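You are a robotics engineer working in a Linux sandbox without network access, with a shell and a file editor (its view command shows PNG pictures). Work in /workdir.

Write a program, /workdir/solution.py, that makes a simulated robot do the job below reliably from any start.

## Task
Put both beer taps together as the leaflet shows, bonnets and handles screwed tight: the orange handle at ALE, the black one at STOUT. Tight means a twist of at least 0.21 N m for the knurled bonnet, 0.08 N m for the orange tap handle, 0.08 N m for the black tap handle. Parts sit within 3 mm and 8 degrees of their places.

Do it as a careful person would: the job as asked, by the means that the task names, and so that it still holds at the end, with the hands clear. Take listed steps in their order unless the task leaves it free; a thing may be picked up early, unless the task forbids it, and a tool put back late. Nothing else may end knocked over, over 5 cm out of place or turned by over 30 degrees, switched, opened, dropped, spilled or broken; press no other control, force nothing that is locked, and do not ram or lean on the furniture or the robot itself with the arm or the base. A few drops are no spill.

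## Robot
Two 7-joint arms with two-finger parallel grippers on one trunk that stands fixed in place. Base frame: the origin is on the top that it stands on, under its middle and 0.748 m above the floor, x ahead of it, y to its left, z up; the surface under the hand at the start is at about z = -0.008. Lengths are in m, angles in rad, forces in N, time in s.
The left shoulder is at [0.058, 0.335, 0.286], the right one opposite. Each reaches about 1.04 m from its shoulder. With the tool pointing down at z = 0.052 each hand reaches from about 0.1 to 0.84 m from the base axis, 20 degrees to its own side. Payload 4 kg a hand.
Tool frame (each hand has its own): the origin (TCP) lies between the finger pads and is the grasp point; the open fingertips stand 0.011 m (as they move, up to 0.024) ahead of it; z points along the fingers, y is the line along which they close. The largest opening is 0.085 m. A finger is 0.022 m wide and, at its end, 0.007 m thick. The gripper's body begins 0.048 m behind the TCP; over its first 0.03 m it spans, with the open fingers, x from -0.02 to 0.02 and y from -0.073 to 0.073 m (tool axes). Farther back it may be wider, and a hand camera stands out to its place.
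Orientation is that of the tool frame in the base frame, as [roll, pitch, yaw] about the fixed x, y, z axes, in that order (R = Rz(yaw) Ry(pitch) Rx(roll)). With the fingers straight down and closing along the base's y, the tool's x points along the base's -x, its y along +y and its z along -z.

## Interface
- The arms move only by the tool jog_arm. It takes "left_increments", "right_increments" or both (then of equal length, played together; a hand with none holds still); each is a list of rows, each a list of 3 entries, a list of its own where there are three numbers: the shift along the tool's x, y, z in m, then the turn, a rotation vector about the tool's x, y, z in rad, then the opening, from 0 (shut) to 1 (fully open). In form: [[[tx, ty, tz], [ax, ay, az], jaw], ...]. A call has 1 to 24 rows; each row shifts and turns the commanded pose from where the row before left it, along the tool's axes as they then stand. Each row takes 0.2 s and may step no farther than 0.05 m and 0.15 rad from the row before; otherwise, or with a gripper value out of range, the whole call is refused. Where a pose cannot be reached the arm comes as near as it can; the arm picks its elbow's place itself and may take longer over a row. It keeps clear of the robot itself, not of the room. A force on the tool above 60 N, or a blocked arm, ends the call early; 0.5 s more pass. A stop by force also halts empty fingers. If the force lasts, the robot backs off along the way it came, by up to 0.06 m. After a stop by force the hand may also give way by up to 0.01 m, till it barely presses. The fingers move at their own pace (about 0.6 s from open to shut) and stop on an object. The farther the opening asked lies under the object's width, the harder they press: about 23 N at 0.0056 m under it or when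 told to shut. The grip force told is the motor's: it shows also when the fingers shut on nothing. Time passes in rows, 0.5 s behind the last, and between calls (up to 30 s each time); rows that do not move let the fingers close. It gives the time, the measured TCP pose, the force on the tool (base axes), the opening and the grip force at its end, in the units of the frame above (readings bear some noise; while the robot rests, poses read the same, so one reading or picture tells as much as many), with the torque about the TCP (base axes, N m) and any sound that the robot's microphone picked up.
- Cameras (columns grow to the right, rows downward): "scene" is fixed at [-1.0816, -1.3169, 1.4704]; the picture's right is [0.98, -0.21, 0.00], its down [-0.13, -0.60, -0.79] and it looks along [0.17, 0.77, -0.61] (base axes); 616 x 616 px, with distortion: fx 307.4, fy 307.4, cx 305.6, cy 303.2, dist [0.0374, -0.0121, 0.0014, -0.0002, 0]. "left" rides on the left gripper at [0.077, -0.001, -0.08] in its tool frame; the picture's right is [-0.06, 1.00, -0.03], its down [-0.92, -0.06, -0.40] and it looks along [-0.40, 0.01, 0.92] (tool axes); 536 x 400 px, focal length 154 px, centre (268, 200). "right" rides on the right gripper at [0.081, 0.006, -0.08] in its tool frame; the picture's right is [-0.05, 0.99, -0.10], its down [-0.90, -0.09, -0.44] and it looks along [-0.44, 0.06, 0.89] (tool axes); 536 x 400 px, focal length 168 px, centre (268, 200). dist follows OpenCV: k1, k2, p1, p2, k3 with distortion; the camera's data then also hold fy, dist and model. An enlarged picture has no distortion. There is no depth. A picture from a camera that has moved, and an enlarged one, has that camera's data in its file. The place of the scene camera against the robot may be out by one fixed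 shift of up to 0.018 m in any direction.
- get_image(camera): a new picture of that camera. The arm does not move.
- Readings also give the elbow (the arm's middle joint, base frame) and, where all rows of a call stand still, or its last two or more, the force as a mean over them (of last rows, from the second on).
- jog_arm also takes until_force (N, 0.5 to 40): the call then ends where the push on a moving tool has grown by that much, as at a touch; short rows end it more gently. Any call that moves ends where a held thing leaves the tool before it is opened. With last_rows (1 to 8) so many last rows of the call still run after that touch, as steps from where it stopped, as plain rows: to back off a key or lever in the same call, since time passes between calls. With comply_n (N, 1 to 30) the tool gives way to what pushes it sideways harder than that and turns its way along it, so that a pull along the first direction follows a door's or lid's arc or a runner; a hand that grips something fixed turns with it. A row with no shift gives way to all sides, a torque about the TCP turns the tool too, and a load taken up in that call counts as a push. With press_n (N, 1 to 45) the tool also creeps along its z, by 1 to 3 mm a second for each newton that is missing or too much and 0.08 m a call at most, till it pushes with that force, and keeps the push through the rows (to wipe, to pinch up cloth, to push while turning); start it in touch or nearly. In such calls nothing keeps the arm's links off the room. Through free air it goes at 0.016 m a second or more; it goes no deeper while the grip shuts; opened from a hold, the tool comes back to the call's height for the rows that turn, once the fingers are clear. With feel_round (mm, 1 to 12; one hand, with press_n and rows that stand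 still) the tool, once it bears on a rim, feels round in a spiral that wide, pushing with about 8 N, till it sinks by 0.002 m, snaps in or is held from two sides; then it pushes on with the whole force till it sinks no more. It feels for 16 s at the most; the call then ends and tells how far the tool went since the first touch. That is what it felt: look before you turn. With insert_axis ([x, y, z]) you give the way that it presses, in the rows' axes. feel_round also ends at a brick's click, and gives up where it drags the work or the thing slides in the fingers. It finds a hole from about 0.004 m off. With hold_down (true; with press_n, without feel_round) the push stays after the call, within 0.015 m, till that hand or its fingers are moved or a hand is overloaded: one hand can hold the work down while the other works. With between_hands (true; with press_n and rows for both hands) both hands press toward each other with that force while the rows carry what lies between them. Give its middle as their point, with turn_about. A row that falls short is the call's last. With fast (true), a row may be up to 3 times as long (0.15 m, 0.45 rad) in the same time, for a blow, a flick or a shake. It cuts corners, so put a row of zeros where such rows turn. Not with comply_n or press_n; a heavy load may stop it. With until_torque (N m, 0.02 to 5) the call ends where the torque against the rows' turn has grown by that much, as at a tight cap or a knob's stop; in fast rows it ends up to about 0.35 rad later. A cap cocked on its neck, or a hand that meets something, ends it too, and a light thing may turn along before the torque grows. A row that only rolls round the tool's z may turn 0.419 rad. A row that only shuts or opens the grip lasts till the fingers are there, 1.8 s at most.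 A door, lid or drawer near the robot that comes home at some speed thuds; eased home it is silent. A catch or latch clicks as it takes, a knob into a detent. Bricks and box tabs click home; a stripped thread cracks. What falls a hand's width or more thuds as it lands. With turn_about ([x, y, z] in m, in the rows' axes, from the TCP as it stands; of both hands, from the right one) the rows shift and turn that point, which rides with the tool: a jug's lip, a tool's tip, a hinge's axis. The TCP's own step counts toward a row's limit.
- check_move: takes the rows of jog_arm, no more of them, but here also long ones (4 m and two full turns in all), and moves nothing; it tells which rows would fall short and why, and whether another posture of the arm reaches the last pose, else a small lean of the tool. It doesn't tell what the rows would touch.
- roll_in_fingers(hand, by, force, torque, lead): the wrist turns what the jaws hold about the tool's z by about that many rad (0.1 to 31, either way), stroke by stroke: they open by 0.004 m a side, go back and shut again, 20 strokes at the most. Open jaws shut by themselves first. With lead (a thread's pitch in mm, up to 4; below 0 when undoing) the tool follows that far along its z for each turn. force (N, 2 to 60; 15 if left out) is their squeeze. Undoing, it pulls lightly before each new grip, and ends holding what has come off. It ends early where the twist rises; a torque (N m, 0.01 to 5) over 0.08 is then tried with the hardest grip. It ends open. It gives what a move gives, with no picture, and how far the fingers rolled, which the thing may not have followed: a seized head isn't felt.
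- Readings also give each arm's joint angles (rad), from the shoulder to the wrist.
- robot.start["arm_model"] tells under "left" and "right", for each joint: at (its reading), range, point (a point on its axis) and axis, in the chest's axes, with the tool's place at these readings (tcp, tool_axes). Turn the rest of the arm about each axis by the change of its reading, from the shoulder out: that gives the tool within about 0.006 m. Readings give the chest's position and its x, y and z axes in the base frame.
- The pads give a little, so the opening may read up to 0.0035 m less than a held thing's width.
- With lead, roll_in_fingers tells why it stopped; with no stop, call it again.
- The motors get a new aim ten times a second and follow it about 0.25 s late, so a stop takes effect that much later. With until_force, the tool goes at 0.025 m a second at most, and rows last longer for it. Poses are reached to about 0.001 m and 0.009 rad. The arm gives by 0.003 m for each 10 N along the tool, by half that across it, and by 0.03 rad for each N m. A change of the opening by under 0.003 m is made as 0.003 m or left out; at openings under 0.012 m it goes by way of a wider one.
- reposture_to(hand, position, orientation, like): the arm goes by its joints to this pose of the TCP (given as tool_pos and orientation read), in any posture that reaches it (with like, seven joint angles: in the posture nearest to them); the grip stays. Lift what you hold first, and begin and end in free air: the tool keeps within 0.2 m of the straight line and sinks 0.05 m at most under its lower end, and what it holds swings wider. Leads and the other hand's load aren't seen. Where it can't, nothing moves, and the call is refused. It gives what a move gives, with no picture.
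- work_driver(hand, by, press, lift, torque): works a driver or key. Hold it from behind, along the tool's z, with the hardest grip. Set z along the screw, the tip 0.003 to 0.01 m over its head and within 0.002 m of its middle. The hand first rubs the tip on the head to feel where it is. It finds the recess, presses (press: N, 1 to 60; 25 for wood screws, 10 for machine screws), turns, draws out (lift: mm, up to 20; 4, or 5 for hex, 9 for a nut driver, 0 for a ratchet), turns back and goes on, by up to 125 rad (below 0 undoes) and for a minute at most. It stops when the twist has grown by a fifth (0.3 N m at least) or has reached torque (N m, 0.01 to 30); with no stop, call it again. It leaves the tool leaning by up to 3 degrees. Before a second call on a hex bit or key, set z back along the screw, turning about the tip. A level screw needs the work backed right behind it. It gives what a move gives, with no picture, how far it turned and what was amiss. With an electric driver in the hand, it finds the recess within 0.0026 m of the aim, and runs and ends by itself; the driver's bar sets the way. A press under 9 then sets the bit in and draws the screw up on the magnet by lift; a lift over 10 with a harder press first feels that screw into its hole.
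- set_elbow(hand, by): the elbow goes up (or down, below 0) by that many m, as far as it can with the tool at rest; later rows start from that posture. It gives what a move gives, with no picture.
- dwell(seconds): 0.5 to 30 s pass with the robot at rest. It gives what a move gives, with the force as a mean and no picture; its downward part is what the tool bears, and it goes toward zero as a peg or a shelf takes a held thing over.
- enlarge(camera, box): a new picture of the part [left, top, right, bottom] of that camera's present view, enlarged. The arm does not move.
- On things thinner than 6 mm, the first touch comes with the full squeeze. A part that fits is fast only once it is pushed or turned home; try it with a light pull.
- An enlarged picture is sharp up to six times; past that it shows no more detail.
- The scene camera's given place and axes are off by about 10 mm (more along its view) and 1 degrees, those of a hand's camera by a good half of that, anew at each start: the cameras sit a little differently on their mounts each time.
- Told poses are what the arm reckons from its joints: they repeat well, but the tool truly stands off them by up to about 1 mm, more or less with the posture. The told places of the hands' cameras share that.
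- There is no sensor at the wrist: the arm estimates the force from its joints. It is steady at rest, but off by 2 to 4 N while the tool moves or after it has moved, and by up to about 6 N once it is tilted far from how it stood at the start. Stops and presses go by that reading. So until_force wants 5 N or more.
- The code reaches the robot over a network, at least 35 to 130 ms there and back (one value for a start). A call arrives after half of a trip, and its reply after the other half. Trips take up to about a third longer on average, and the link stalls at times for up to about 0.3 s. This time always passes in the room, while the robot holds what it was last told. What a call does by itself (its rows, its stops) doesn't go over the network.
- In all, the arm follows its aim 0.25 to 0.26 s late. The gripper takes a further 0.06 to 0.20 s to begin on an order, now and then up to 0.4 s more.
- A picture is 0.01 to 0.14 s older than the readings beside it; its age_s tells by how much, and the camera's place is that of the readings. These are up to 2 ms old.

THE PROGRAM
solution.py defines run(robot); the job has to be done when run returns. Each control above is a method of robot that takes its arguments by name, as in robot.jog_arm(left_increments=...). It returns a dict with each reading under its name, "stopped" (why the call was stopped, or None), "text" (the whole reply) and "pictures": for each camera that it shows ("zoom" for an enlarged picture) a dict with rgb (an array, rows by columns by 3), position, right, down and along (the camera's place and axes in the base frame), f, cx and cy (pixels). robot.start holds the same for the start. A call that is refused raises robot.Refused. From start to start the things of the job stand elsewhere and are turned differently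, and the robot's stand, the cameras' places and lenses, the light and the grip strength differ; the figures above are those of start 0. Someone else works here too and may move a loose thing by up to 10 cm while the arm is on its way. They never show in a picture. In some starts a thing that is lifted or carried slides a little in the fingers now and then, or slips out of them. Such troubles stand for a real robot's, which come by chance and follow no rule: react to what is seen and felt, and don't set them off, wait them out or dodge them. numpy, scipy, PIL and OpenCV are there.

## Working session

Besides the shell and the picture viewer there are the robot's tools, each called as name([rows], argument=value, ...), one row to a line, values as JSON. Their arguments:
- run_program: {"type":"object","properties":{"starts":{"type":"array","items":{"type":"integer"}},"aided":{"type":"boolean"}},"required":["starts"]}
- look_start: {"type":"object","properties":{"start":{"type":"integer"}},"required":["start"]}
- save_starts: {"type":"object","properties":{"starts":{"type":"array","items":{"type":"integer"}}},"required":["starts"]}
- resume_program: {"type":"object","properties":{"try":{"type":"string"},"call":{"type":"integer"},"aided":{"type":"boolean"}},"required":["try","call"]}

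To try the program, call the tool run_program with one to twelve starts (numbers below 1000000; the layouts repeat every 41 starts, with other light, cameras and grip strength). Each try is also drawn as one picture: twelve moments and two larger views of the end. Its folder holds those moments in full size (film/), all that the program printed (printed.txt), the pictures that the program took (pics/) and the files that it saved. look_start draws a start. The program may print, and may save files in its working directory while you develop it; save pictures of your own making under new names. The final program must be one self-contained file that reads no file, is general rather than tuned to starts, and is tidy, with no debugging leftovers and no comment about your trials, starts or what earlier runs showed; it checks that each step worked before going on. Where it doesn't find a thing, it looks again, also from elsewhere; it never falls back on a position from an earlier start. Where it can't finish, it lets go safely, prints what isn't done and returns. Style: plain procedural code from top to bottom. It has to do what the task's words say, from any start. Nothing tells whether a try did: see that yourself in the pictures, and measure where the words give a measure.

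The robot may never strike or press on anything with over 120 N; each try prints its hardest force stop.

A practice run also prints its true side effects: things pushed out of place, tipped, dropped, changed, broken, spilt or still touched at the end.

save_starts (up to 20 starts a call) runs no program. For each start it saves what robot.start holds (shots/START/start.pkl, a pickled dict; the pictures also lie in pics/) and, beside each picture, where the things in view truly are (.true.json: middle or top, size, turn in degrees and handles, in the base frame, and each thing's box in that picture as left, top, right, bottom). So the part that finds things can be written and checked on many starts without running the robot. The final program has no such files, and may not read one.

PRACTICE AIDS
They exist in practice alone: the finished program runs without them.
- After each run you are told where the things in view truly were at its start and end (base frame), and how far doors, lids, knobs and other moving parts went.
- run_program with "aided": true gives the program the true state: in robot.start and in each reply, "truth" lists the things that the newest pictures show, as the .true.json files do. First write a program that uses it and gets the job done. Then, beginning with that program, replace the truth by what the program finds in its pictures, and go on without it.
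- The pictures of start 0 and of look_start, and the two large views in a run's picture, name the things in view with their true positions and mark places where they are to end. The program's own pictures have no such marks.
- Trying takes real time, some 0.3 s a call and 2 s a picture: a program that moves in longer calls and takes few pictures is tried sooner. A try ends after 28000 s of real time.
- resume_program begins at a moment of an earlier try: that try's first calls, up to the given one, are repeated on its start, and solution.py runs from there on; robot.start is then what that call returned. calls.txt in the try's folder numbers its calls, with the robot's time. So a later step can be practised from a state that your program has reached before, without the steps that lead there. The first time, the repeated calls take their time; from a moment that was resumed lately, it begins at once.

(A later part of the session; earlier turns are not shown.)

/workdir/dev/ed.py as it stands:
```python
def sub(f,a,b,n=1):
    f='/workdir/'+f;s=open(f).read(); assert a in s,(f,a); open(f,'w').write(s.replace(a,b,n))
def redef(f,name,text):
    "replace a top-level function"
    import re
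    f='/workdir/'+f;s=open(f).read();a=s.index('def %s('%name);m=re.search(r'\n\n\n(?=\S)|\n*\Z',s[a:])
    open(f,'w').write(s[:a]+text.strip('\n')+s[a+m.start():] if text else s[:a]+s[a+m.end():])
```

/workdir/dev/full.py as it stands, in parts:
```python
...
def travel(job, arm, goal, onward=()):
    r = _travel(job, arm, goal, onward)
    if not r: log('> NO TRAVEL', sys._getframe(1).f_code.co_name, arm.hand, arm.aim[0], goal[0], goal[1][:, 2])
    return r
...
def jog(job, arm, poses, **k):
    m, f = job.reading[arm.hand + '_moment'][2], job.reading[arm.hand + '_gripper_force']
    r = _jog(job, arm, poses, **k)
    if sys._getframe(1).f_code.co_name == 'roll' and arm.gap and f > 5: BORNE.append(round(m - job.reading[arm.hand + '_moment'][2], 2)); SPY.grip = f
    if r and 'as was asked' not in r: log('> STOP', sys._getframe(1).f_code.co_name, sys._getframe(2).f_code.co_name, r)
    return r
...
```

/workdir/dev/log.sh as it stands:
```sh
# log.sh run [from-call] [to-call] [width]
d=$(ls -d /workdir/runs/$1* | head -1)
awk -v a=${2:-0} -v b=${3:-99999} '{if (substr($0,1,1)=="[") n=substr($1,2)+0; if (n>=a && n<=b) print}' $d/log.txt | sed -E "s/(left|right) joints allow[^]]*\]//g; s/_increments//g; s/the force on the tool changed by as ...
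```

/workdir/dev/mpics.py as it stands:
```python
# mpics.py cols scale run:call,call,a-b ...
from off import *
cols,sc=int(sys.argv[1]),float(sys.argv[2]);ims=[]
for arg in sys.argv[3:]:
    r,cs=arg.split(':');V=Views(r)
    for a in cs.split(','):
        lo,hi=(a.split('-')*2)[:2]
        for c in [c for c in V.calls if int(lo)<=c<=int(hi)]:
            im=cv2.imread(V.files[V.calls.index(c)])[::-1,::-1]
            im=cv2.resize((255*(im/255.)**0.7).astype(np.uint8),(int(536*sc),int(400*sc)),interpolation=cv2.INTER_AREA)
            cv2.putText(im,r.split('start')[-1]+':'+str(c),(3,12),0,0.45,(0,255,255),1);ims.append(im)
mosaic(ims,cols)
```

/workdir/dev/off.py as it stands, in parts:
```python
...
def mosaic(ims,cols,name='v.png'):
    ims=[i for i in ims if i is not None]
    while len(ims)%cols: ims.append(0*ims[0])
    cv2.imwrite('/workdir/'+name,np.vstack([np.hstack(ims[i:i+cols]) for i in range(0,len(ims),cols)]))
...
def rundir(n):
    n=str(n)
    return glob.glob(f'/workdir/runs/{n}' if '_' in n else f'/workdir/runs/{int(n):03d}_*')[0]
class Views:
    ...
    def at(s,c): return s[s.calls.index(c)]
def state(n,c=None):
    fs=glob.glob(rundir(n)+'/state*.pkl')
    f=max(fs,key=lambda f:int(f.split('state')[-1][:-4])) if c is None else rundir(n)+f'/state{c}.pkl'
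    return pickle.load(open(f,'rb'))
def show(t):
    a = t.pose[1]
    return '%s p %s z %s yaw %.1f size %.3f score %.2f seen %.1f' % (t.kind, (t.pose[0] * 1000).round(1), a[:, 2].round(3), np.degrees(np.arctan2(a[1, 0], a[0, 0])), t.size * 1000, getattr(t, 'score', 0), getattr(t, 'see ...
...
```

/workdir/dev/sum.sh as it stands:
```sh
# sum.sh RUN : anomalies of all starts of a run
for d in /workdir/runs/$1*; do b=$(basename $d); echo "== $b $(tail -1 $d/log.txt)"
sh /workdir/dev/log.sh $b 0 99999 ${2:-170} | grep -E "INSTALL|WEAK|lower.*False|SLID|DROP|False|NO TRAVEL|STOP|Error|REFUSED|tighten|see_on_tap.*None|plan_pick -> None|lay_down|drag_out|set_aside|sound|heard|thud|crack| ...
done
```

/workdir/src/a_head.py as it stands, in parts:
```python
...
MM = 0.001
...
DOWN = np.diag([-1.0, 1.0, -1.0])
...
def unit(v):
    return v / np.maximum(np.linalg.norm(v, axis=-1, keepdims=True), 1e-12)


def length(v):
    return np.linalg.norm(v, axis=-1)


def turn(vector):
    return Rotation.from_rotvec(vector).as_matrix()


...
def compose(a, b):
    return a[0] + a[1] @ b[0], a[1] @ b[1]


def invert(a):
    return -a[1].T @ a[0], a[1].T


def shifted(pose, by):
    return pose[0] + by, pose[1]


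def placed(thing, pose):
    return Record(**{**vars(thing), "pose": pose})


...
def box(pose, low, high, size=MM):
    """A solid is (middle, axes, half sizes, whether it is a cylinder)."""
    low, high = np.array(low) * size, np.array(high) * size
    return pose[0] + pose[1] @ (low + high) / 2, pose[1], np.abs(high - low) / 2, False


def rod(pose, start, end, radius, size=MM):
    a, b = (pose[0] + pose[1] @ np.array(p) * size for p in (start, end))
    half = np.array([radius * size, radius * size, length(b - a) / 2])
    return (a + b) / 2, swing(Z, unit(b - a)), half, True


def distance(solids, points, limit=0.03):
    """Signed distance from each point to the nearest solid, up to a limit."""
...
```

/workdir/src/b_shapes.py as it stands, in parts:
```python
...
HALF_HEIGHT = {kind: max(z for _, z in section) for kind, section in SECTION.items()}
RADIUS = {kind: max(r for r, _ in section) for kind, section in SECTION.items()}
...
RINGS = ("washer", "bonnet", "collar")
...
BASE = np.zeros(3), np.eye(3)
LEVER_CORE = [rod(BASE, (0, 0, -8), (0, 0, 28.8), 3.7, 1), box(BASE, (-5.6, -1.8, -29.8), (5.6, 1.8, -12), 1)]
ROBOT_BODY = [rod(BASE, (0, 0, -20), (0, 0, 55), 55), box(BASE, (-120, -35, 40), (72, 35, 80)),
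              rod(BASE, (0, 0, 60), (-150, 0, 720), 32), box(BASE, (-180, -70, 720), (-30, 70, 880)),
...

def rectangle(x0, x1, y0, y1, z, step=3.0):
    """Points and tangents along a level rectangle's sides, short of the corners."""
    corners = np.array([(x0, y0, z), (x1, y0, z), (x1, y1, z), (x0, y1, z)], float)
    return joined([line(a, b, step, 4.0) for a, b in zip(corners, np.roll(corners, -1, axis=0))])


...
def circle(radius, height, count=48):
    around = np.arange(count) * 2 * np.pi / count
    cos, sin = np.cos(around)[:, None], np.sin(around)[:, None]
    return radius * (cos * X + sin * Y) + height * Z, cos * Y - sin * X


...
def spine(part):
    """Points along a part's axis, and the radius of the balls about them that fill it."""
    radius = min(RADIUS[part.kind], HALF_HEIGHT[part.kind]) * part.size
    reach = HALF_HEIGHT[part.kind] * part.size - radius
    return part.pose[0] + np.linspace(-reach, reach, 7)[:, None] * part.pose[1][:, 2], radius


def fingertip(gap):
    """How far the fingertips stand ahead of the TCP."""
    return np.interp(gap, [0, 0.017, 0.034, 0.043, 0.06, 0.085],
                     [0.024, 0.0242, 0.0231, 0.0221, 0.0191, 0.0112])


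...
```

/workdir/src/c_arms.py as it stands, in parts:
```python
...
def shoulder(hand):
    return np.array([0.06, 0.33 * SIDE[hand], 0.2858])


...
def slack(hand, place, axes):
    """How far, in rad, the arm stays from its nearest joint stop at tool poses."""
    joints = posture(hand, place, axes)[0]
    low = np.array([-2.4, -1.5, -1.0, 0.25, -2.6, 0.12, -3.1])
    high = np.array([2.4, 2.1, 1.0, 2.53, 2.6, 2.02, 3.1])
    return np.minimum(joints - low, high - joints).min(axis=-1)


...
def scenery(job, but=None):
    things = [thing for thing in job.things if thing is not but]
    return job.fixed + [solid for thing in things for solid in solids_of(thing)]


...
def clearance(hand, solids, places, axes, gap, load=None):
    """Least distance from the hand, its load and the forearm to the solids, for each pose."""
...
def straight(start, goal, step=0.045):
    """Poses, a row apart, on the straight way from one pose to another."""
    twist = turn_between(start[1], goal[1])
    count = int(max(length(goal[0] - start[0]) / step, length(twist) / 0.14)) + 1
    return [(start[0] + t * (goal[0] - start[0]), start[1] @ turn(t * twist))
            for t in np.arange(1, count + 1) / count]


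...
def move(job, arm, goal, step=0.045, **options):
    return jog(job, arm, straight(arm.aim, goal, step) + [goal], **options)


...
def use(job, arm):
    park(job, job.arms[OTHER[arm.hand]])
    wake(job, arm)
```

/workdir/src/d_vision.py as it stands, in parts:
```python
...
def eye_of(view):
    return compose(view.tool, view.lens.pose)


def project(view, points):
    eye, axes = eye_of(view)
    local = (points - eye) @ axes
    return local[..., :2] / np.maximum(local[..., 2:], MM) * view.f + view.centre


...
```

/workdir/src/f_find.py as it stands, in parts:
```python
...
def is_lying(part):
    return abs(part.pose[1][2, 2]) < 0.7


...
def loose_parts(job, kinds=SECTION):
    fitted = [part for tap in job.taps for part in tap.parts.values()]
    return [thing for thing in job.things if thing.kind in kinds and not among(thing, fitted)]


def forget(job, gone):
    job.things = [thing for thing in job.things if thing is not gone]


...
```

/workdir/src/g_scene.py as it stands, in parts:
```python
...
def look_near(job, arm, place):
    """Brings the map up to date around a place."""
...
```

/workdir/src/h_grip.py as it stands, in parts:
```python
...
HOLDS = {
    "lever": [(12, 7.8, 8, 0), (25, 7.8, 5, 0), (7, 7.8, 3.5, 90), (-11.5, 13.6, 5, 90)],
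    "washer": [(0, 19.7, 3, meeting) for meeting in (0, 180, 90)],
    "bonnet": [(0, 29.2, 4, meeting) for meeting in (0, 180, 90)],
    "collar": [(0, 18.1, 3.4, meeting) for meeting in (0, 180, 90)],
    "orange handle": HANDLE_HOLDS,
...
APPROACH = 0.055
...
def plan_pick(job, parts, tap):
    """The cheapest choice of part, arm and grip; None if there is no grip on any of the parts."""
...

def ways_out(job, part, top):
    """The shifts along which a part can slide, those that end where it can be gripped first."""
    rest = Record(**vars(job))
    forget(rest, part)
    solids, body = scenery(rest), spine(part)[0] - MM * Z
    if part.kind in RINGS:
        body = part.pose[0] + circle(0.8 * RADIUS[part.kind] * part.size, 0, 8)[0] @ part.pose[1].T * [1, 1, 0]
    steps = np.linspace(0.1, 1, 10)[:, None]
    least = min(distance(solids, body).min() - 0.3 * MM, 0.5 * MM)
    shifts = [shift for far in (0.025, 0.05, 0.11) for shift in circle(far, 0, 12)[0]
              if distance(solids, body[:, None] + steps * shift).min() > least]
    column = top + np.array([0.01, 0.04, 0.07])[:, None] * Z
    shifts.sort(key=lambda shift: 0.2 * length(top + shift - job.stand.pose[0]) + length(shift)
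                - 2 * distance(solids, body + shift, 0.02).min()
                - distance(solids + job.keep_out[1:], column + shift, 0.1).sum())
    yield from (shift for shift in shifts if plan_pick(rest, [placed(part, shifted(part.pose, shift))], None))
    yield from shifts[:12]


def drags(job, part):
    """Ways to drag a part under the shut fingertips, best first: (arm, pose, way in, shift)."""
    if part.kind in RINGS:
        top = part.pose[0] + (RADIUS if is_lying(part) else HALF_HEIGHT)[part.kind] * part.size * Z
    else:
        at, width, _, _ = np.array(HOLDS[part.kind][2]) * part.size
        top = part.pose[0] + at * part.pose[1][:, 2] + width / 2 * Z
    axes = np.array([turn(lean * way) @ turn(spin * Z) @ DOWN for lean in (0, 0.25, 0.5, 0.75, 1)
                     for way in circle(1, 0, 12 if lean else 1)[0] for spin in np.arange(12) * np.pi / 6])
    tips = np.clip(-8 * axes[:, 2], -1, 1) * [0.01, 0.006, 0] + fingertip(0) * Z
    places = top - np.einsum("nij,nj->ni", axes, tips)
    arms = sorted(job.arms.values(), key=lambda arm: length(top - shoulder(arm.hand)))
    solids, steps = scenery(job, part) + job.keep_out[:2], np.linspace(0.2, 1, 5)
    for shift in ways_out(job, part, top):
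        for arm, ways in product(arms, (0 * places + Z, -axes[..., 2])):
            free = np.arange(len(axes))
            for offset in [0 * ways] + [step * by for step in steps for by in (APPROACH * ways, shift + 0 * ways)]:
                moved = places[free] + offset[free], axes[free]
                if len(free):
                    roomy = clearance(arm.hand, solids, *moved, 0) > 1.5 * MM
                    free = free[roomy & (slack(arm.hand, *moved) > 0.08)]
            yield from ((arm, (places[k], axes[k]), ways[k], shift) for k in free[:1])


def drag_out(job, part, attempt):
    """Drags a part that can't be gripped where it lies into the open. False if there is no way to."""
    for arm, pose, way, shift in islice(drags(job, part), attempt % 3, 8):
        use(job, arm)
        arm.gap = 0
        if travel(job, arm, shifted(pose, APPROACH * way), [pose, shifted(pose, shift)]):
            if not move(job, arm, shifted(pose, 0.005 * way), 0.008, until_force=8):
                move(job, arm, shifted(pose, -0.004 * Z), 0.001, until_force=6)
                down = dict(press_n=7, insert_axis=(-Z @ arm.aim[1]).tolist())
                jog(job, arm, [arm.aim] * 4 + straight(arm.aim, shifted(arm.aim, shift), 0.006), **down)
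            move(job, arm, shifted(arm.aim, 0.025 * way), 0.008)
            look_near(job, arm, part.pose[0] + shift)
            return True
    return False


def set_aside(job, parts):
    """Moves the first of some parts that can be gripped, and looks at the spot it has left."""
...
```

```bash
cd /workdir && sh dev/sum.sh 040_start2[678] 150 | cut -c1-220; sh dev/log.sh 040_start21 208 252 200 | cut -c1-230; cd dev; python3 mpics.py 4 0.56 040_start21:221-250
```

```text
== 040_start26 [582 1170 cpu70] CHECKPOINT 582 end
  #INSTALL ALE
[460 826] > lower left ALE -> False 
 [.2 .19 .19 .1 .14 .29 .26] grip 25 [.3 .23 .14 .12 .1 .3] grip 24 [.16 .16] grip 25 [.12 .18 .22] grip 25
== 040_start27 [638 1263 cpu93] CHECKPOINT 638 end
  #INSTALL ALE
[117 176] > STOP move pick stopped in row 9 (right hand): the held thing left the tool
  #INSTALL STOUT
[338 554] > NO TRAVEL grasp right [0.2131 0.3408 0.1049] [0.1771 0.3384 0.0732] [-0.25 -0.067 -0.9659]
[338 554] > grasp -> False 
  #INSTALL STOUT
[595 1109] > fit_load -> <black handle p [298.4 20.2 193.3] z [0.014 0.014 1. ] score 0.59 seen 0.9> moved [-0.5 -0. 2.8] turn 1 SLID
[621 1156] > STOP twist start_thread stopped in row 4 (right hand): the torque grew by the amount asked
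 [.15 .3 .28] grip 27 [.33 .16 .16 .04 .25 .33] grip 27 [.16 .16] grip 26 [.13 .26] grip 27
== 040_start28 [587 1246 cpu82] CHECKPOINT 587 end
  #INSTALL STOUT
[546 1083] fit line_up lever moved [-0.5 0.6 0. ] score 0.31 seen 0.29 WEAK
 [.18 .24 .2 .11 .07 .13 .31 .18 .17 .07 -.01 .26] grip 24 [.14 -.02 .24 .27 .15 .11 .0 .27] grip 24 [.19 .22] grip 24 [.24 .24] grip 24
[208 292] fit grasp lever moved [ 0.8 -1.1 0. ] turn [-0.5 -0.1 0. ] score 0.62 seen 0.78
[209 295] . {right: 8, until_force: 8} p [0.3311, -0.0195, 0.4006] F [-1.4, 0.6, -0.8] M [0.09, -0.11, -0.25] gap 0.0211 0.1 el1 | 
[210 296] . {right: 2} p [0.3299, -0.0195, 0.4009] F [-1.2, 0.5, -1.0] M [0.2, -0.09, -0.24] gap 0.0211 0.0 el0 | 
[211 297] . {right: 2} p [0.3311, -0.0194, 0.4007] F [-1.4, 0.8, -1.5] M [0.21, -0.1, -0.27] gap 0.0211 0.0 el1 | 
[212 299] . {right: 2} p [0.3302, -0.0195, 0.4021] F [-1.2, 1.3, -1.6] M [0.17, -0.07, -0.29] gap 0.0211 0.1 el1 | 
[213 300] . {right: 2} p [0.3301, -0.0194, 0.4006] F [-1.3, 1.3, -1.3] M [0.12, -0.05, -0.24] gap 0.0072 31.8 el0 | 
[213 300] > grasp -> True 
[214 301] . {left: 2} p [0.3286, 0.0222, 0.3889] F [0.5, 1.1, -0.9] M [-0.01, 0.18, -0.29] gap 0.0253 0.1 el0 | 
[215 303] . {left: 5} p [0.3248, 0.0644, 0.4313] F [1.6, 0.9, 0.5] M [0.2, 0.23, -0.3] gap 0.0253 0.1 el0 | 
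[217 307] . {left: 16} p [0.3303, 0.2195, 0.3903] F [1.0, -0.3, -0.3] M [0.08, 0.04, 0.05] gap 0.0253 0.0 el0 | 
[218 309] . reposture_to {hand: left, position: [0.31, 0.33, 0.7], like: [-0.0, -0.402, -0.0, 1.075, 0.0, 1.683, 0.0], orientation: [3.142, -0.785, 0.0]} p [0.3099, 0.33, 0.7005] F [1.3, -0.4, 0.2] M 
[218 309] > hand_over left STOUT -> True 
[220 311] . {right: 15} p [0.2845, -0.0869, 0.2355] F [0.5, 1.0, -0.8] M [-0.15, 0.05, 0.0] gap 0.0 24.7 el1 | heard: thud, thud stopped in row 9 (right hand): the held thing left the tool
[220 311] > STOP travel travel stopped in row 9 (right hand): the held thing left the tool
[220 311] > NO TRAVEL line_up right [ 0.2845 -0.0869 0.2355] [ 0.267 -0.1132 0.1744] [-0.0003 -0.0004 -1. ]
[220 311] > line_up right STOUT [0. 0. 0.] -> False (<lever p [ 0.5 -0. 27.7] z [-0.001 -0. -1. ] score 0.62 seen 0.8>, rise 121.5)
[220 311] > put_on right STOUT -> False 
[222 313] . {right: 7} p [0.2943, -0.1956, 0.1856] F [0.2, -0.4, 1.0] M [0.01, 0.21, -0.05] gap 0.0 25.0 el1 | 
[225 316] . {right: 9} p [0.204, -0.0424, 0.1857] F [-0.3, -0.4, 0.2] M [0.0, -0.1, 0.05] gap 0.0 25.7 el3 | 
[228 319] . {right: 6} p [0.1633, -0.0901, 0.2053] F [-0.4, 0.8, -1.1] M [-0.07, 0.0, 0.02] gap 0.0 24.9 el1 | 
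[231 322] . {right: 8} p [0.1914, -0.2176, 0.2056] F [-0.9, 0.9, 0.1] M [-0.12, -0.18, 0.02] gap 0.0 25.2 el1 | 
[232 322] > see_on_tap right STOUT lever -> None None
[234 325] . {right: 5} p [0.2083, -0.2428, 0.2312] F [-2.2, 1.0, -1.3] M [-0.26, -0.25, 0.04] gap 0.0 25.2 el0 | 
[240 329] . {right: 11} p [0.1749, -0.0387, 0.2315] F [-0.7, -0.5, 1.0] M [0.04, -0.1, 0.08] gap 0.0 25.3 el2 | 
[246 333] . {right: 16} p [0.3781, 0.0404, 0.1994] F [-1.2, -1.4, 0.9] M [0.09, -0.22, -0.09] gap 0.0 25.3 el0 | 
[250 333] > find_parts [3] -> None 
 orange handle p [ 230.4 -359.4 27.1] z [0.965 0.258 0.039] score 0.61 seen 3.9
 black handle p [470.5 121.1 9.3] z [-0.96 0.277 0.038] score 0.62 seen 3.2
 washer p [ 187.3 -250.7 24.6] z [ 0.014 -0.03 0.999] score 0.77 seen 3.2
 washer p [267.4 233.6 26.2] z [ 0.009 -0.034 0.999] score 0.76 seen 3.6
 collar p [143.8 -27.9 2.8] z [ 0.032 -0.039 0.999] score 0.74 seen 6.3
 collar p [ 383.6 -251.1 1.9] z [-0.011 -0.013 1. ] score 0.71 seen 5.6
 bonnet p [ 212.6 -186.3 6.5] z [ 0.014 -0.007 1. ] score 0.74 seen 5.0
 bonnet p [186.4 137.4 7.4] z [ 0.003 -0.009 1. ] score 0.71 seen 5.0
 lever p [268. -3.6 87.7] z [ 0.001 -0.001 1. ] score 0.68 seen 1.0
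 board p [318.9 200.5 17. ] z [ 0. -0. 1.] score 1.23 seen 1.2
 board p [ 218.3 -300.5 16.2] z [ 0. -0. 1.] score 1.44 seen 3.1
 lever p [ 250.3 -372.9 23.4] z [-0.999 -0.03 0.035] score 0.44 seen 1.1
[250 333] > plan_pick -> None 
[252 354] . {right: 13} p [0.2849, -0.2608, 0.1367] F [-0.7, 1.1, 0.4] M [-0.27, -0.12, 0.01] gap 0.0 25.1 el1 | 
```

View /workdir/v.png

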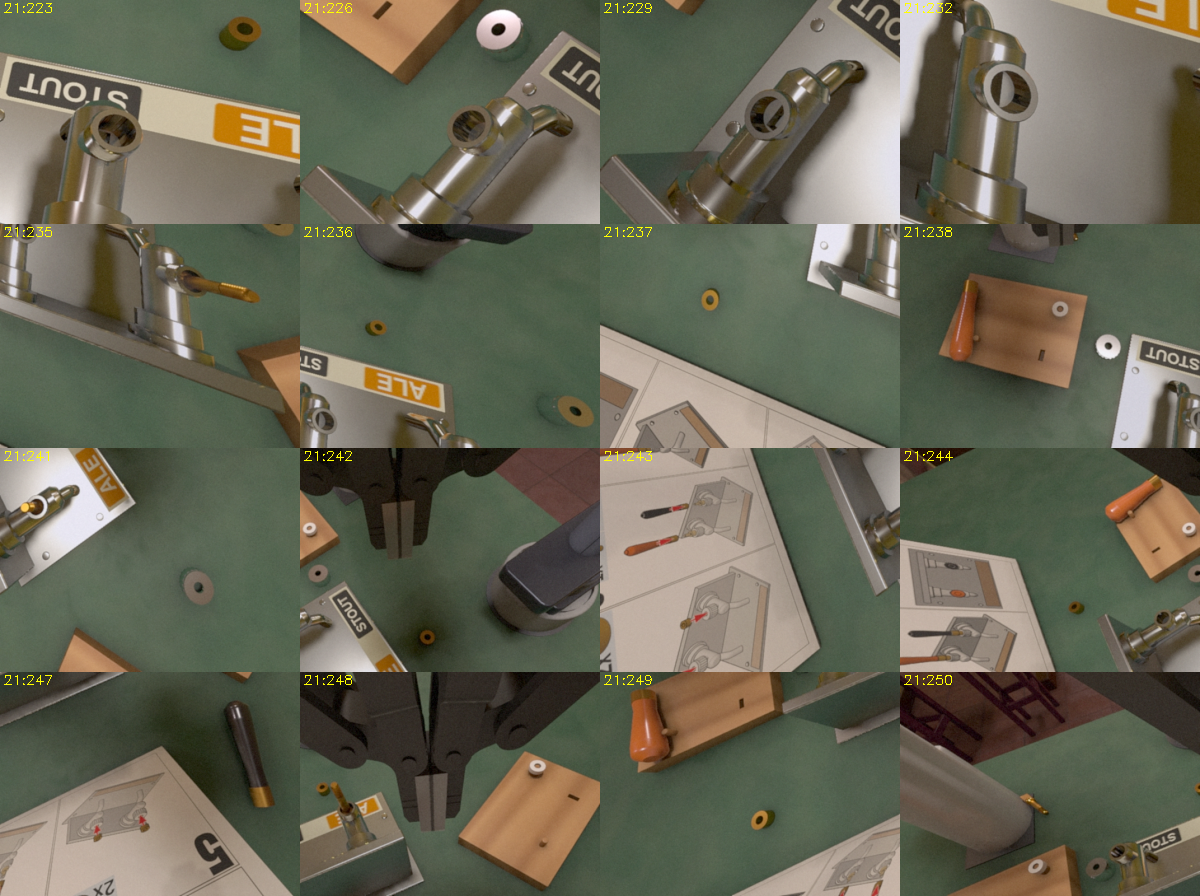

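View /workdir/runs/040_start21/film.png

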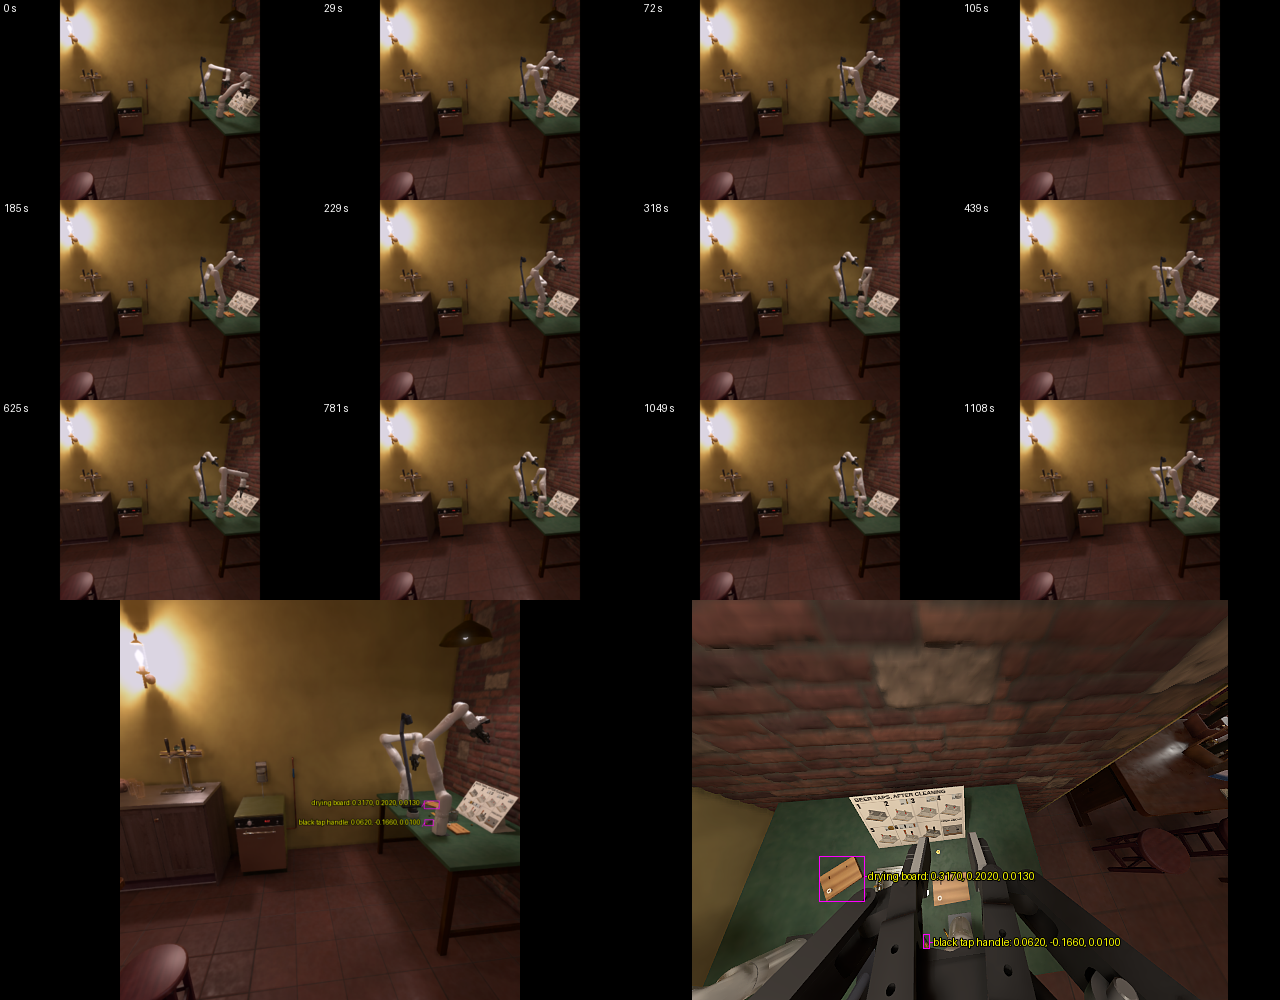

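```bash
cd /workdir && for d in runs/02[478]* runs/039* runs/040*; do b=$(basename $d); sh dev/log.sh $b 0 99999 260 | grep -E "INSTALL|\. .*left the tool" | awk -v b=$b '/INSTALL/{h=$6" "$7" "$8; next} {sub(/ F \[.*\|/,""); sub(/\(.*/,""); print b, h, $0}'; done; sh dev/log.sh 040_start21 519 560 200 | grep -v "^ \(board\|washer\|collar\|bonnet\|.*handle\)" | cut -c1-150; cd dev; python3 mpics.py 4 0.56 040_start21:520-528,727-736
```

```text
024_start0 ALE lever  [108 173] . {right: 9} p [0.3732, -0.2932, 0.0964] stopped in row 6 
027_start39 ALE bonnet  [241 328] . {left: 9} p [0.2777, 0.0204, 0.0785] stopped in row 7 
028_start162 ALE lever  [121 176] . {right: 14} p [0.4977, 0.0908, 0.1463] stopped in row 9 
028_start162 STOUT lever  [258 352] . {left: 9} p [0.4669, 0.2285, 0.0575] stopped in row 6 
039_start11 STOUT bonnet  [328 544] . {left: 9} p [0.2369, -0.2789, 0.0754] stopped in row 8 
039_start12 STOUT lever  [150 231] . {left: 9} p [0.3054, 0.3719, 0.1124] stopped in row 9 
039_start12 ALE bonnet  [289 432] . {left: 9} p [0.2304, -0.1993, 0.0751] stopped in row 8 
039_start13 STOUT washer  [264 365] . {right: 13} p [0.1751, 0.102, 0.117] stopped in row 4 
039_start15 ALE lever  [116 166] . {right: 9} p [0.3437, -0.2236, 0.1177] stopped in row 9 
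039_start6 ALE bonnet  [249 337] . {right: 9} p [0.2832, 0.2891, 0.0536] stopped in row 5 
040_start21 ALE lever  [126 194] . {left: 11} p [0.2918, 0.1135, 0.1476] stopped in row 5 
040_start21 STOUT lever  [220 311] . {right: 15} p [0.2845, -0.0869, 0.2355] heard: thud, thud stopped in row 9 
040_start21 STOUT lever  [335 468] . {left: 9} p [0.2189, -0.3629, 0.0954] stopped in row 8 
040_start27 ALE lever  [117 176] . {right: 9} p [0.2864, -0.1582, 0.109] stopped in row 9 
[519 736] > find_parts [3] -> None 
 lever p [268. -3.6 87.7] z [ 0.001 -0.001 1. ] score 0.68 seen 1.0
 lever p [ 53.7 -268.5 13.8] z [0.89 0.445 0.097] score 0.39 seen 0.9
[519 736] > set_aside [1] -> True 
[519 736] > plan_pick -> right <lever p [ 53.7 -268.5 13.8] z [0.89 0.445 0.097] score 0.39 seen 0.9> <grip p [ 86. -248. 33.] z [-0.49 -0.45 -0.75] g
[519 736] > plan_pick -> right <lever p [ 53.7 -268.5 13.8] z [0.89 0.445 0.097] score 0.39 seen 0.9> <grip p [ 86. -248. 33.] z [-0.49 -0.45 -0.75] g
[521 751] . {right: 14} p [0.1322, -0.1962, 0.1287] F [0.3, 0.0, 0.0] M [-0.11, -0.13, -0.15] gap 0.0312 0.0 el3 | 
[524 754] . {right: 10} p [0.0295, -0.1965, 0.1101] F [0.3, 0.7, 0.6] M [-0.17, -0.08, -0.21] gap 0.0312 0.0 el7 | 
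[526 757] . set_elbow {hand: right, by: 0.1} p [0.0296, -0.1966, 0.1101] F [-0.3, 0.8, 0.0] M [-0.31, -0.18, -0.23] gap 0.0312 0.0 el4 | 
[528 760] . {right: 8} p [-0.0177, -0.1363, 0.2323] F [-0.5, 1.1, 0.3] M [-0.15, -0.17, -0.09] gap 0.0312 0.0 el2 | 
[534 764] . {right: 19} p [0.227, -0.2577, 0.2316] F [-0.4, 1.0, 0.4] M [-0.28, 0.04, -0.07] gap 0.0312 0.1 el4 | 
[540 768] . {right: 13} p [0.1361, -0.059, 0.1668] F [-0.8, 0.2, 0.6] M [-0.2, -0.24, 0.02] gap 0.0312 0.0 el2 | 
[544 768] > find_parts [3] -> None 
 lever p [268. -3.6 87.7] z [ 0.001 -0.001 1. ] score 0.68 seen 1.0
 lever p [193.5 -10.4 7.6] z [-0.106 0.989 0.105] score 0.34 seen 2.2
[544 768] > inspect right <lever p [ 53.7 -268.5 13.8] z [0.89 0.445 0.097] score 0.39 seen 0.9> -> False 
[544 768] > plan_pick -> left <lever p [193.5 -10.4 7.6] z [-0.106 0.989 0.105] score 0.34 seen 2.2> <grip p [187. -7. 30.] z [ 0.25 0.13 -0.96] gap 2
[544 768] > plan_pick -> left <lever p [193.5 -10.4 7.6] z [-0.106 0.989 0.105] score 0.34 seen 2.2> <grip p [187. -7. 30.] z [ 0.25 0.13 -0.96] gap 2
[546 787] . {right: 24} p [0.3217, -0.2144, 0.3811] F [-0.9, 1.1, 0.3] M [-0.22, -0.1, -0.16] gap 0.0312 0.0 el2 | 
[547 788] . {right: 4} p [0.3302, -0.2209, 0.3903] F [-0.3, 1.9, 0.4] M [-0.42, -0.08, -0.19] gap 0.0312 0.0 el2 | 
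[548 791] . reposture_to {hand: right, position: [0.31, -0.33, 0.7], like: [0.0, -0.402, 0.0, 1.075, -0.0, 1.683, -0.0], orientation: [3.142, -0.785, 
[549 793] . reposture_to {hand: left, position: [0.33, 0.22, 0.39], like: [0.387, -0.054, -0.0, 1.645, 0.0, 1.55, 0.0], orientation: [3.142, 0.0, -0.3
[551 796] . {left: 12} p [0.2215, 0.0988, 0.1328] F [1.8, 1.0, 0.7] M [-0.03, 0.38, 0.09] gap 0.0339 0.1 el3 | 
[554 799] . {left: 8} p [0.0951, 0.0676, 0.1335] F [3.3, 1.6, 0.7] M [-0.09, 0.54, -0.05] gap 0.0339 0.1 el4 | 
[557 804] . {left: 9} p [0.1512, -0.0748, 0.2449] F [1.4, 0.7, 0.8] M [-0.07, 0.25, 0.0] gap 0.0339 0.1 el5 | 
```

View /workdir/v.png

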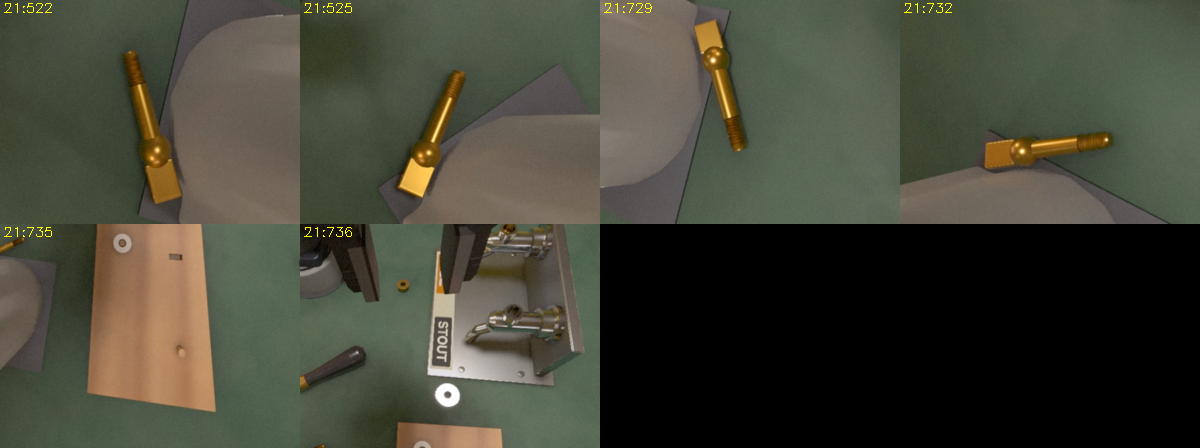

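```bash
cd /workdir/dev && cat >> off.py <<'EOF'
def st_before(r,c):
    cs=[int(f.split('state')[-1][:-4]) for f in glob.glob(rundir(r)+'/state*.pkl')]
    return state(r,max([x for x in cs if x<c] or cs))
def tri(V,marks,sc=1.0):
    "marks: (call,u,v) in the flipped mosaic tile at scale sc"
    A=np.zeros((3,3));b=np.zeros(3);R=[]
    for c,u,v in marks:
        w=V.at(c);h,wd=w.rgb.shape[:2];px=np.array([wd-1-u/sc*wd/536,h-1-v/sc*h/400]);e,ax=eye_of(w);d=unit(ax@np.r_[(px-w.centre)/w.f,1]);M=np.eye(3)-np.outer(d,d);A+=M;b+=M@e;R.append((M,e))
    p=np.linalg.solve(A,b);return (p*1000).round(1),[round(length(M@(p-e))*1000,1) for M,e in R]
EOF
cat > /tmp/t.py <<'EOF'
import sys; sys.path.insert(0,'/workdir/dev')
from off import *
r='040_start21';V=Views(r);job=state(r)
print(job.table,job.size)
print('ball',tri(V,[(522,154,151),(525,126,152),(729,116,59),(732,123,151)],.56))
print('tip',tri(V,[(522,131,53),(525,158,73),(729,139,148),(732,210,139)],.56))
print('corner',tri(V,[(522,139,213),(525,79,186),(729,130,10),(732,87,130)],.56))
print('corner2',tri(V,[(522,188,0),(525,258,64),(729,77,224)],.56))
print('col',tri(V,[(522,171,105),(525,160,128),(729,101,110)],.56))
EOF
python3 /tmp/t.py
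```

```text
-0.0011065996342492345 0.0009429378155558378
ball (array([  37.7, -279. ,    5.8]), [np.float64(0.5), np.float64(0.2), np.float64(0.3), np.float64(0.6)])
tip (array([  70.6, -259.9,    1.2]), [np.float64(0.6), np.float64(0.4), np.float64(0.4), np.float64(0.4)])
corner (array([  14.1, -280.9,    0.3]), [np.float64(0.6), np.float64(0.1), np.float64(0.7), np.float64(0.2)])
corner2 (array([ 100.9, -274.2,   17. ]), [np.float64(3.6), np.float64(3.4), np.float64(3.0)])
col (array([  57.8, -280.5,    4.3]), [np.float64(2.1), np.float64(1.6), np.float64(2.6)])
```

```bash
cd /workdir/dev && cat > /tmp/t.py <<'EOF'
import sys; sys.path.insert(0,'/workdir/dev')
from off import *
r='040_start21';V=Views(r);job=state(r)
def wire(s):
    m,a,h,rd=s
    if rd: return m+np.vstack([circle(h[0],z,60)[0] for z in np.linspace(-h[2],h[2],max(2,int(h[2]/0.03)))])@a.T
    P=[]
    for k in range(3):
        for u,v in product((-1,1),repeat=2):
            p=np.zeros((30,3));p[:,k]=np.linspace(-1,1,30);p[:,(k+1)%3]=u;p[:,(k+2)%3]=v;P.append(p*h)
    return m+np.vstack(P)@a.T
S=[rod(BASE, (0, 0, 0), (0, 0, 50), 50), box(BASE, (-120, -35, 40), (72, 35, 80))]+[rod(BASE, (60, y, 0), (60, y, 240), 47) for y in (330, -330)]+[box(BASE, (13, y - 47, -0), (107, y + 47, 0)) for y in (330, -330)]
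W=np.vstack([wire(s) for s in S])
ims=[]
for T in ([0,0,.02],[.06,.33,.02],[.06,-.33,.02]):
    c=[]
    for i,d in enumerate(V.V):
        v=Record(**d);p=project(v,np.array(T))
        if abs(p[0]-268)<200 and abs(p[1]-200)<140: c.append((length(eye_of(v)[0]-T)/v.f,i))
    c.sort()
    for _,i in c[:8:2]:
        v=V[i];im=(255*(v.rgb[...,::-1]/255.)**0.6).astype(np.uint8)
        for u,w in project(v,W):
            if 0<u<535 and 0<w<399: im[int(w):int(w)+2,int(u):int(u)+2]=(255,255,0)
        ims.append(cv2.resize(im,(322,240),interpolation=cv2.INTER_AREA))
mosaic(ims,4)
EOF
python3 /tmp/t.py
```

```text
(no output)
```

View /workdir/v.png

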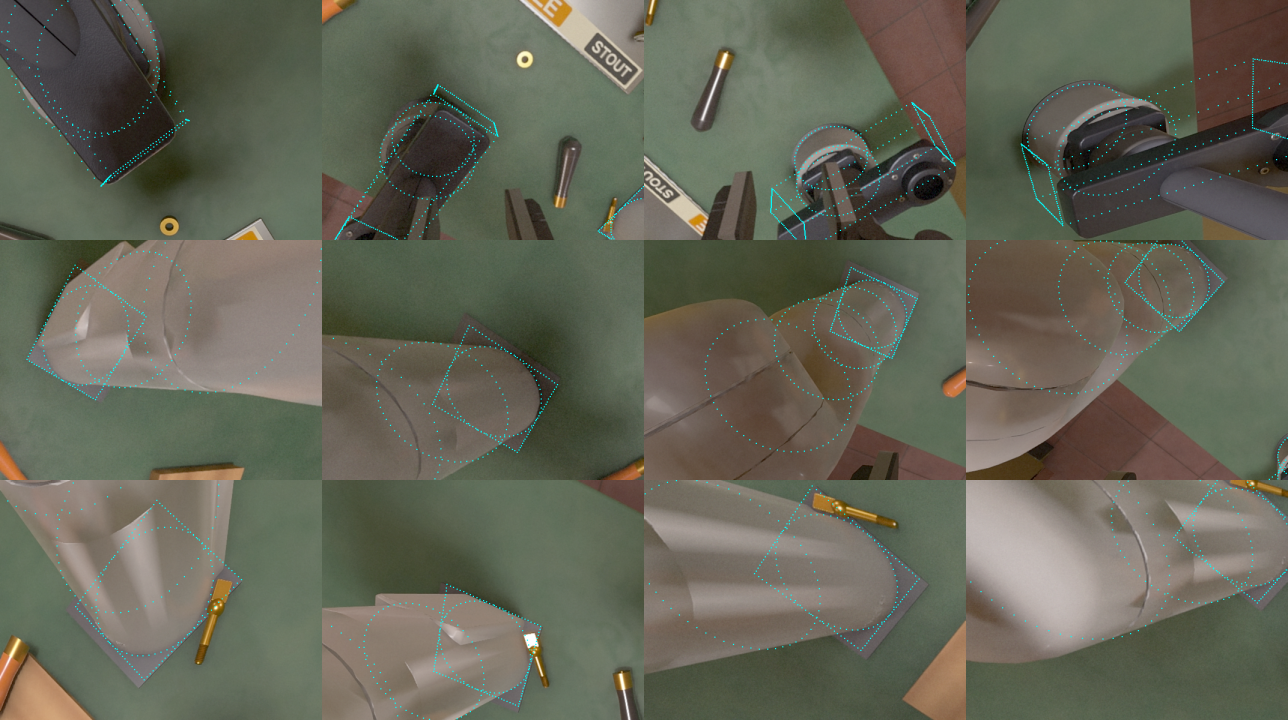

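```bash
cd /workdir/dev && cat qstuck.py; cat > /tmp/e.py <<'EOF'
import sys; sys.path.insert(0,'/workdir/dev')
from ed import *
s=open('/workdir/src/b_shapes.py').read()
a=s.index('ROBOT_BODY =');b=s.index('\n\n\ndef rectangle')
sub('src/b_shapes.py',s[a:b],'''ROBOT_BODY = [rod(BASE, (0, 0, -20), (0, 0, 55), 51), box(BASE, (-120, -35, 40), (72, 35, 80)),
              rod(BASE, (0, 0, 60), (-150, 0, 720), 32), box(BASE, (-180, -70, 720), (-30, 70, 880)),
              *(rod(BASE, (60, y, 0), (60, y, 160), 48) for y in (330, -330)),
              *(rod(BASE, (60, y, 160), (60, y, 345), 56) for y in (330, -330)),
              *(box(BASE, (10, y - 50, -20), (110, y + 50, 0)) for y in (330, -330))]''')
redef('src/h_grip.py','ways_out','''
def ways_out(job, part):
    """The shifts along which a part can slide, those that end in the open first."""
    solids, body = scenery(job, part), spine(part)[0] - MM * Z
    if part.kind in RINGS:
        body = part.pose[0] + circle(0.8 * RADIUS[part.kind] * part.size, 0, 8)[0] @ part.pose[1].T * [1, 1, 0]
    steps = np.linspace(0.1, 1, 10)[:, None]
    least = min(distance(solids, body).min() - 0.3 * MM, 0.5 * MM)
    shifts = [shift for far in (0.025, 0.05, 0.11) for shift in circle(far, 0, 12)[0]
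              if distance(solids, body[:, None] + steps * shift).min() > least]
    column = part.pose[0] + np.array([0.015, 0.045, 0.075])[:, None] * Z
    return sorted(shifts, key=lambda shift: 0.2 * length(part.pose[0] + shift - job.stand.pose[0]) + length(shift)
                  - 2 * distance(solids, body + shift, 0.02).min()
                  - distance(solids + job.keep_out[1:], column + shift, 0.1).sum())


def passable(arm, solids, places, axes, gap, by):
    """Which of some poses a hand can leave along a straight way."""
    free = np.arange(len(places))
    for step in np.linspace(0, 1, 6):
        free = free[slack(arm.hand, (places + step * by)[free], axes[free]) > 0.08]
        free = free[clearance(arm.hand, solids, (places + step * by)[free], axes[free], gap) > 1.5 * MM]
    return free


def presses(job, part, solids):
    """Sets of poses in which the shut fingertips, or one of the open ones, can come down on a part."""
    if part.kind in RINGS:
        top = part.pose[0] + (RADIUS if is_lying(part) else HALF_HEIGHT)[part.kind] * part.size * Z
    else:
        at, width, _, _ = np.array(HOLDS[part.kind][2]) * part.size
        top = part.pose[0] + at * part.pose[1][:, 2] + width / 2 * Z
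    axes = np.array([turn(lean * way) @ turn(spin * Z) @ DOWN for lean in (0, 0.25, 0.5, 0.75, 1)
                     for way in circle(1, 0, 12 if lean else 1)[0] for spin in np.arange(24) * np.pi / 12])
    arms = sorted(job.arms.values(), key=lambda arm: length(top - shoulder(arm.hand)))
    for (gap, side), arm in product(((0, 0), (0.045, 1), (0.045, -1), (0.08, 1), (0.08, -1)), arms):
        corner = np.clip(-8 * axes[:, 2], -1, 1) * [0.01, 0.003 if gap else 0.006, 0]
        places = top - np.einsum("nij,nj->ni", axes, corner + [0, side * (gap / 2 + 0.0035), fingertip(gap)])
        for ways in (0 * places + Z, -axes[..., 2]):
            free = passable(arm, solids, places, axes, gap, APPROACH * ways)
            yield Record(arm=arm, gap=gap, places=places[free], axes=axes[free], ways=ways[free])
''')
redef('src/h_grip.py','drags','''
def drags(job, part):
    """Ways to drag a part under a fingertip; those that end where it can be gripped come first."""
    rest = Record(**vars(job))
    forget(rest, part)
    solids = scenery(rest) + job.keep_out[:2]
    sets, halfway = list(presses(job, part, solids)), []
    for shift in ways_out(job, part):
        drag = next((Record(arm=one.arm, gap=one.gap, pose=(one.places[k], one.axes[k]), way=one.ways[k], shift=shift)
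                     for one in sets for k in passable(one.arm, solids, one.places, one.axes, one.gap, shift)), None)
        if drag and plan_pick(rest, [placed(part, shifted(part.pose, shift))], None):
            yield drag
        elif drag:
            halfway.append(drag)
    yield from halfway
''')
redef('src/h_grip.py','drag_out','''
def drag_out(job, part, attempt):
    """Drags a part that can't be gripped where it lies into the open. False if there is no way to."""
    for drag in islice(drags(job, part), attempt % 3, 8):
        arm, pose = drag.arm, drag.pose
        use(job, arm)
        arm.gap = drag.gap
        if travel(job, arm, shifted(pose, APPROACH * drag.way), [pose, shifted(pose, drag.shift)]):
            if not move(job, arm, shifted(pose, 0.005 * drag.way), 0.008, until_force=8):
                move(job, arm, shifted(pose, -0.004 * Z), 0.001, until_force=6)
                jog(job, arm, [arm.aim] * 4 + straight(arm.aim, shifted(arm.aim, drag.shift), 0.006),
                    press_n=7, insert_axis=(-Z @ arm.aim[1]).tolist())
            move(job, arm, shifted(arm.aim, 0.025 * drag.way), 0.008)
            look_near(job, arm, part.pose[0] + drag.shift)
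            return True
    return False
''')
EOF
python3 /tmp/e.py
cat > /tmp/t.py <<'EOF'
import sys; sys.path.insert(0,'/workdir/dev')
from off import *
job=state('040_start22');part=loose_parts(job,['collar'])[0];print(show(part), compose(invert(job.stand.pose),part.pose)[0]/job.size)
t=time.time()
for s in presses(job,part,scenery(job,part)+job.keep_out[:2]): print(s.arm.hand,s.gap,len(s.places),end='; ')
print(time.time()-t)
for d in islice(drags(job,part),4): print(d.arm.hand,d.gap,d.pose[1][:,2],d.pose[1][:,1],d.way,d.shift,time.time()-t)
EOF
python3 /tmp/t.py
```

```text
from off import *
CASES=[('029_start45','collar'),('029_start46','lever'),('029_start47','lever'),('029_start48','washer'),('029_start63','washer')]
if __name__=='__main__':
  ims=[]
  for r,kind in CASES+[('029_start77','collar')]:
    job=state(r);V=Views(r)
    parts=loose_parts(job,[kind])
    p=parts[0].pose[0] if parts else np.array([.482,-.098,0])
    for q in parts: print(r,show(q),'in stand',(compose(invert(job.stand.pose),q.pose)[0]/job.size).round(0))
    n=0
    for i in range(len(V)-1,0,-1):
        d=V.V[i];v=Record(**d,image=np.zeros((400,536)))
        if in_picture(v,project(v,p),30) and not hidden(job.fixed+d['blockers'],eye_of(v)[0],p[None])[0] and length(eye_of(v)[0]-p)>.28:
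            ims.append(crop(V[i],p,0.09,250,'%s %d'%(r[9:],d['call'])));n+=1
            if n==2: break
    ims+=[ims[-1]*0]*(2-n)
  mosaic(ims[::2]+ims[1::2],6)
collar p [339.5 -26.9   2.4] z [0. 0. 1.] yaw -0.1 size 1.036 score 0.77 seen 1.4 [ 92.6102 -34.3036   3.6994]
right 0 0; right 0 0; left 0 0; left 0 0; right 0.045 0; right 0.045 0; left 0.045 0; left 0.045 0; right 0.045 0; right 0.045 0; left 0.045 0; left 0.045 0; right 0.08 0; right 0.08 0; left 0.08 0; left 0.08 0; right 0.08 0; right 0.08 0; left 0.08 0; left 0.08 0; 16.733904361724854
```

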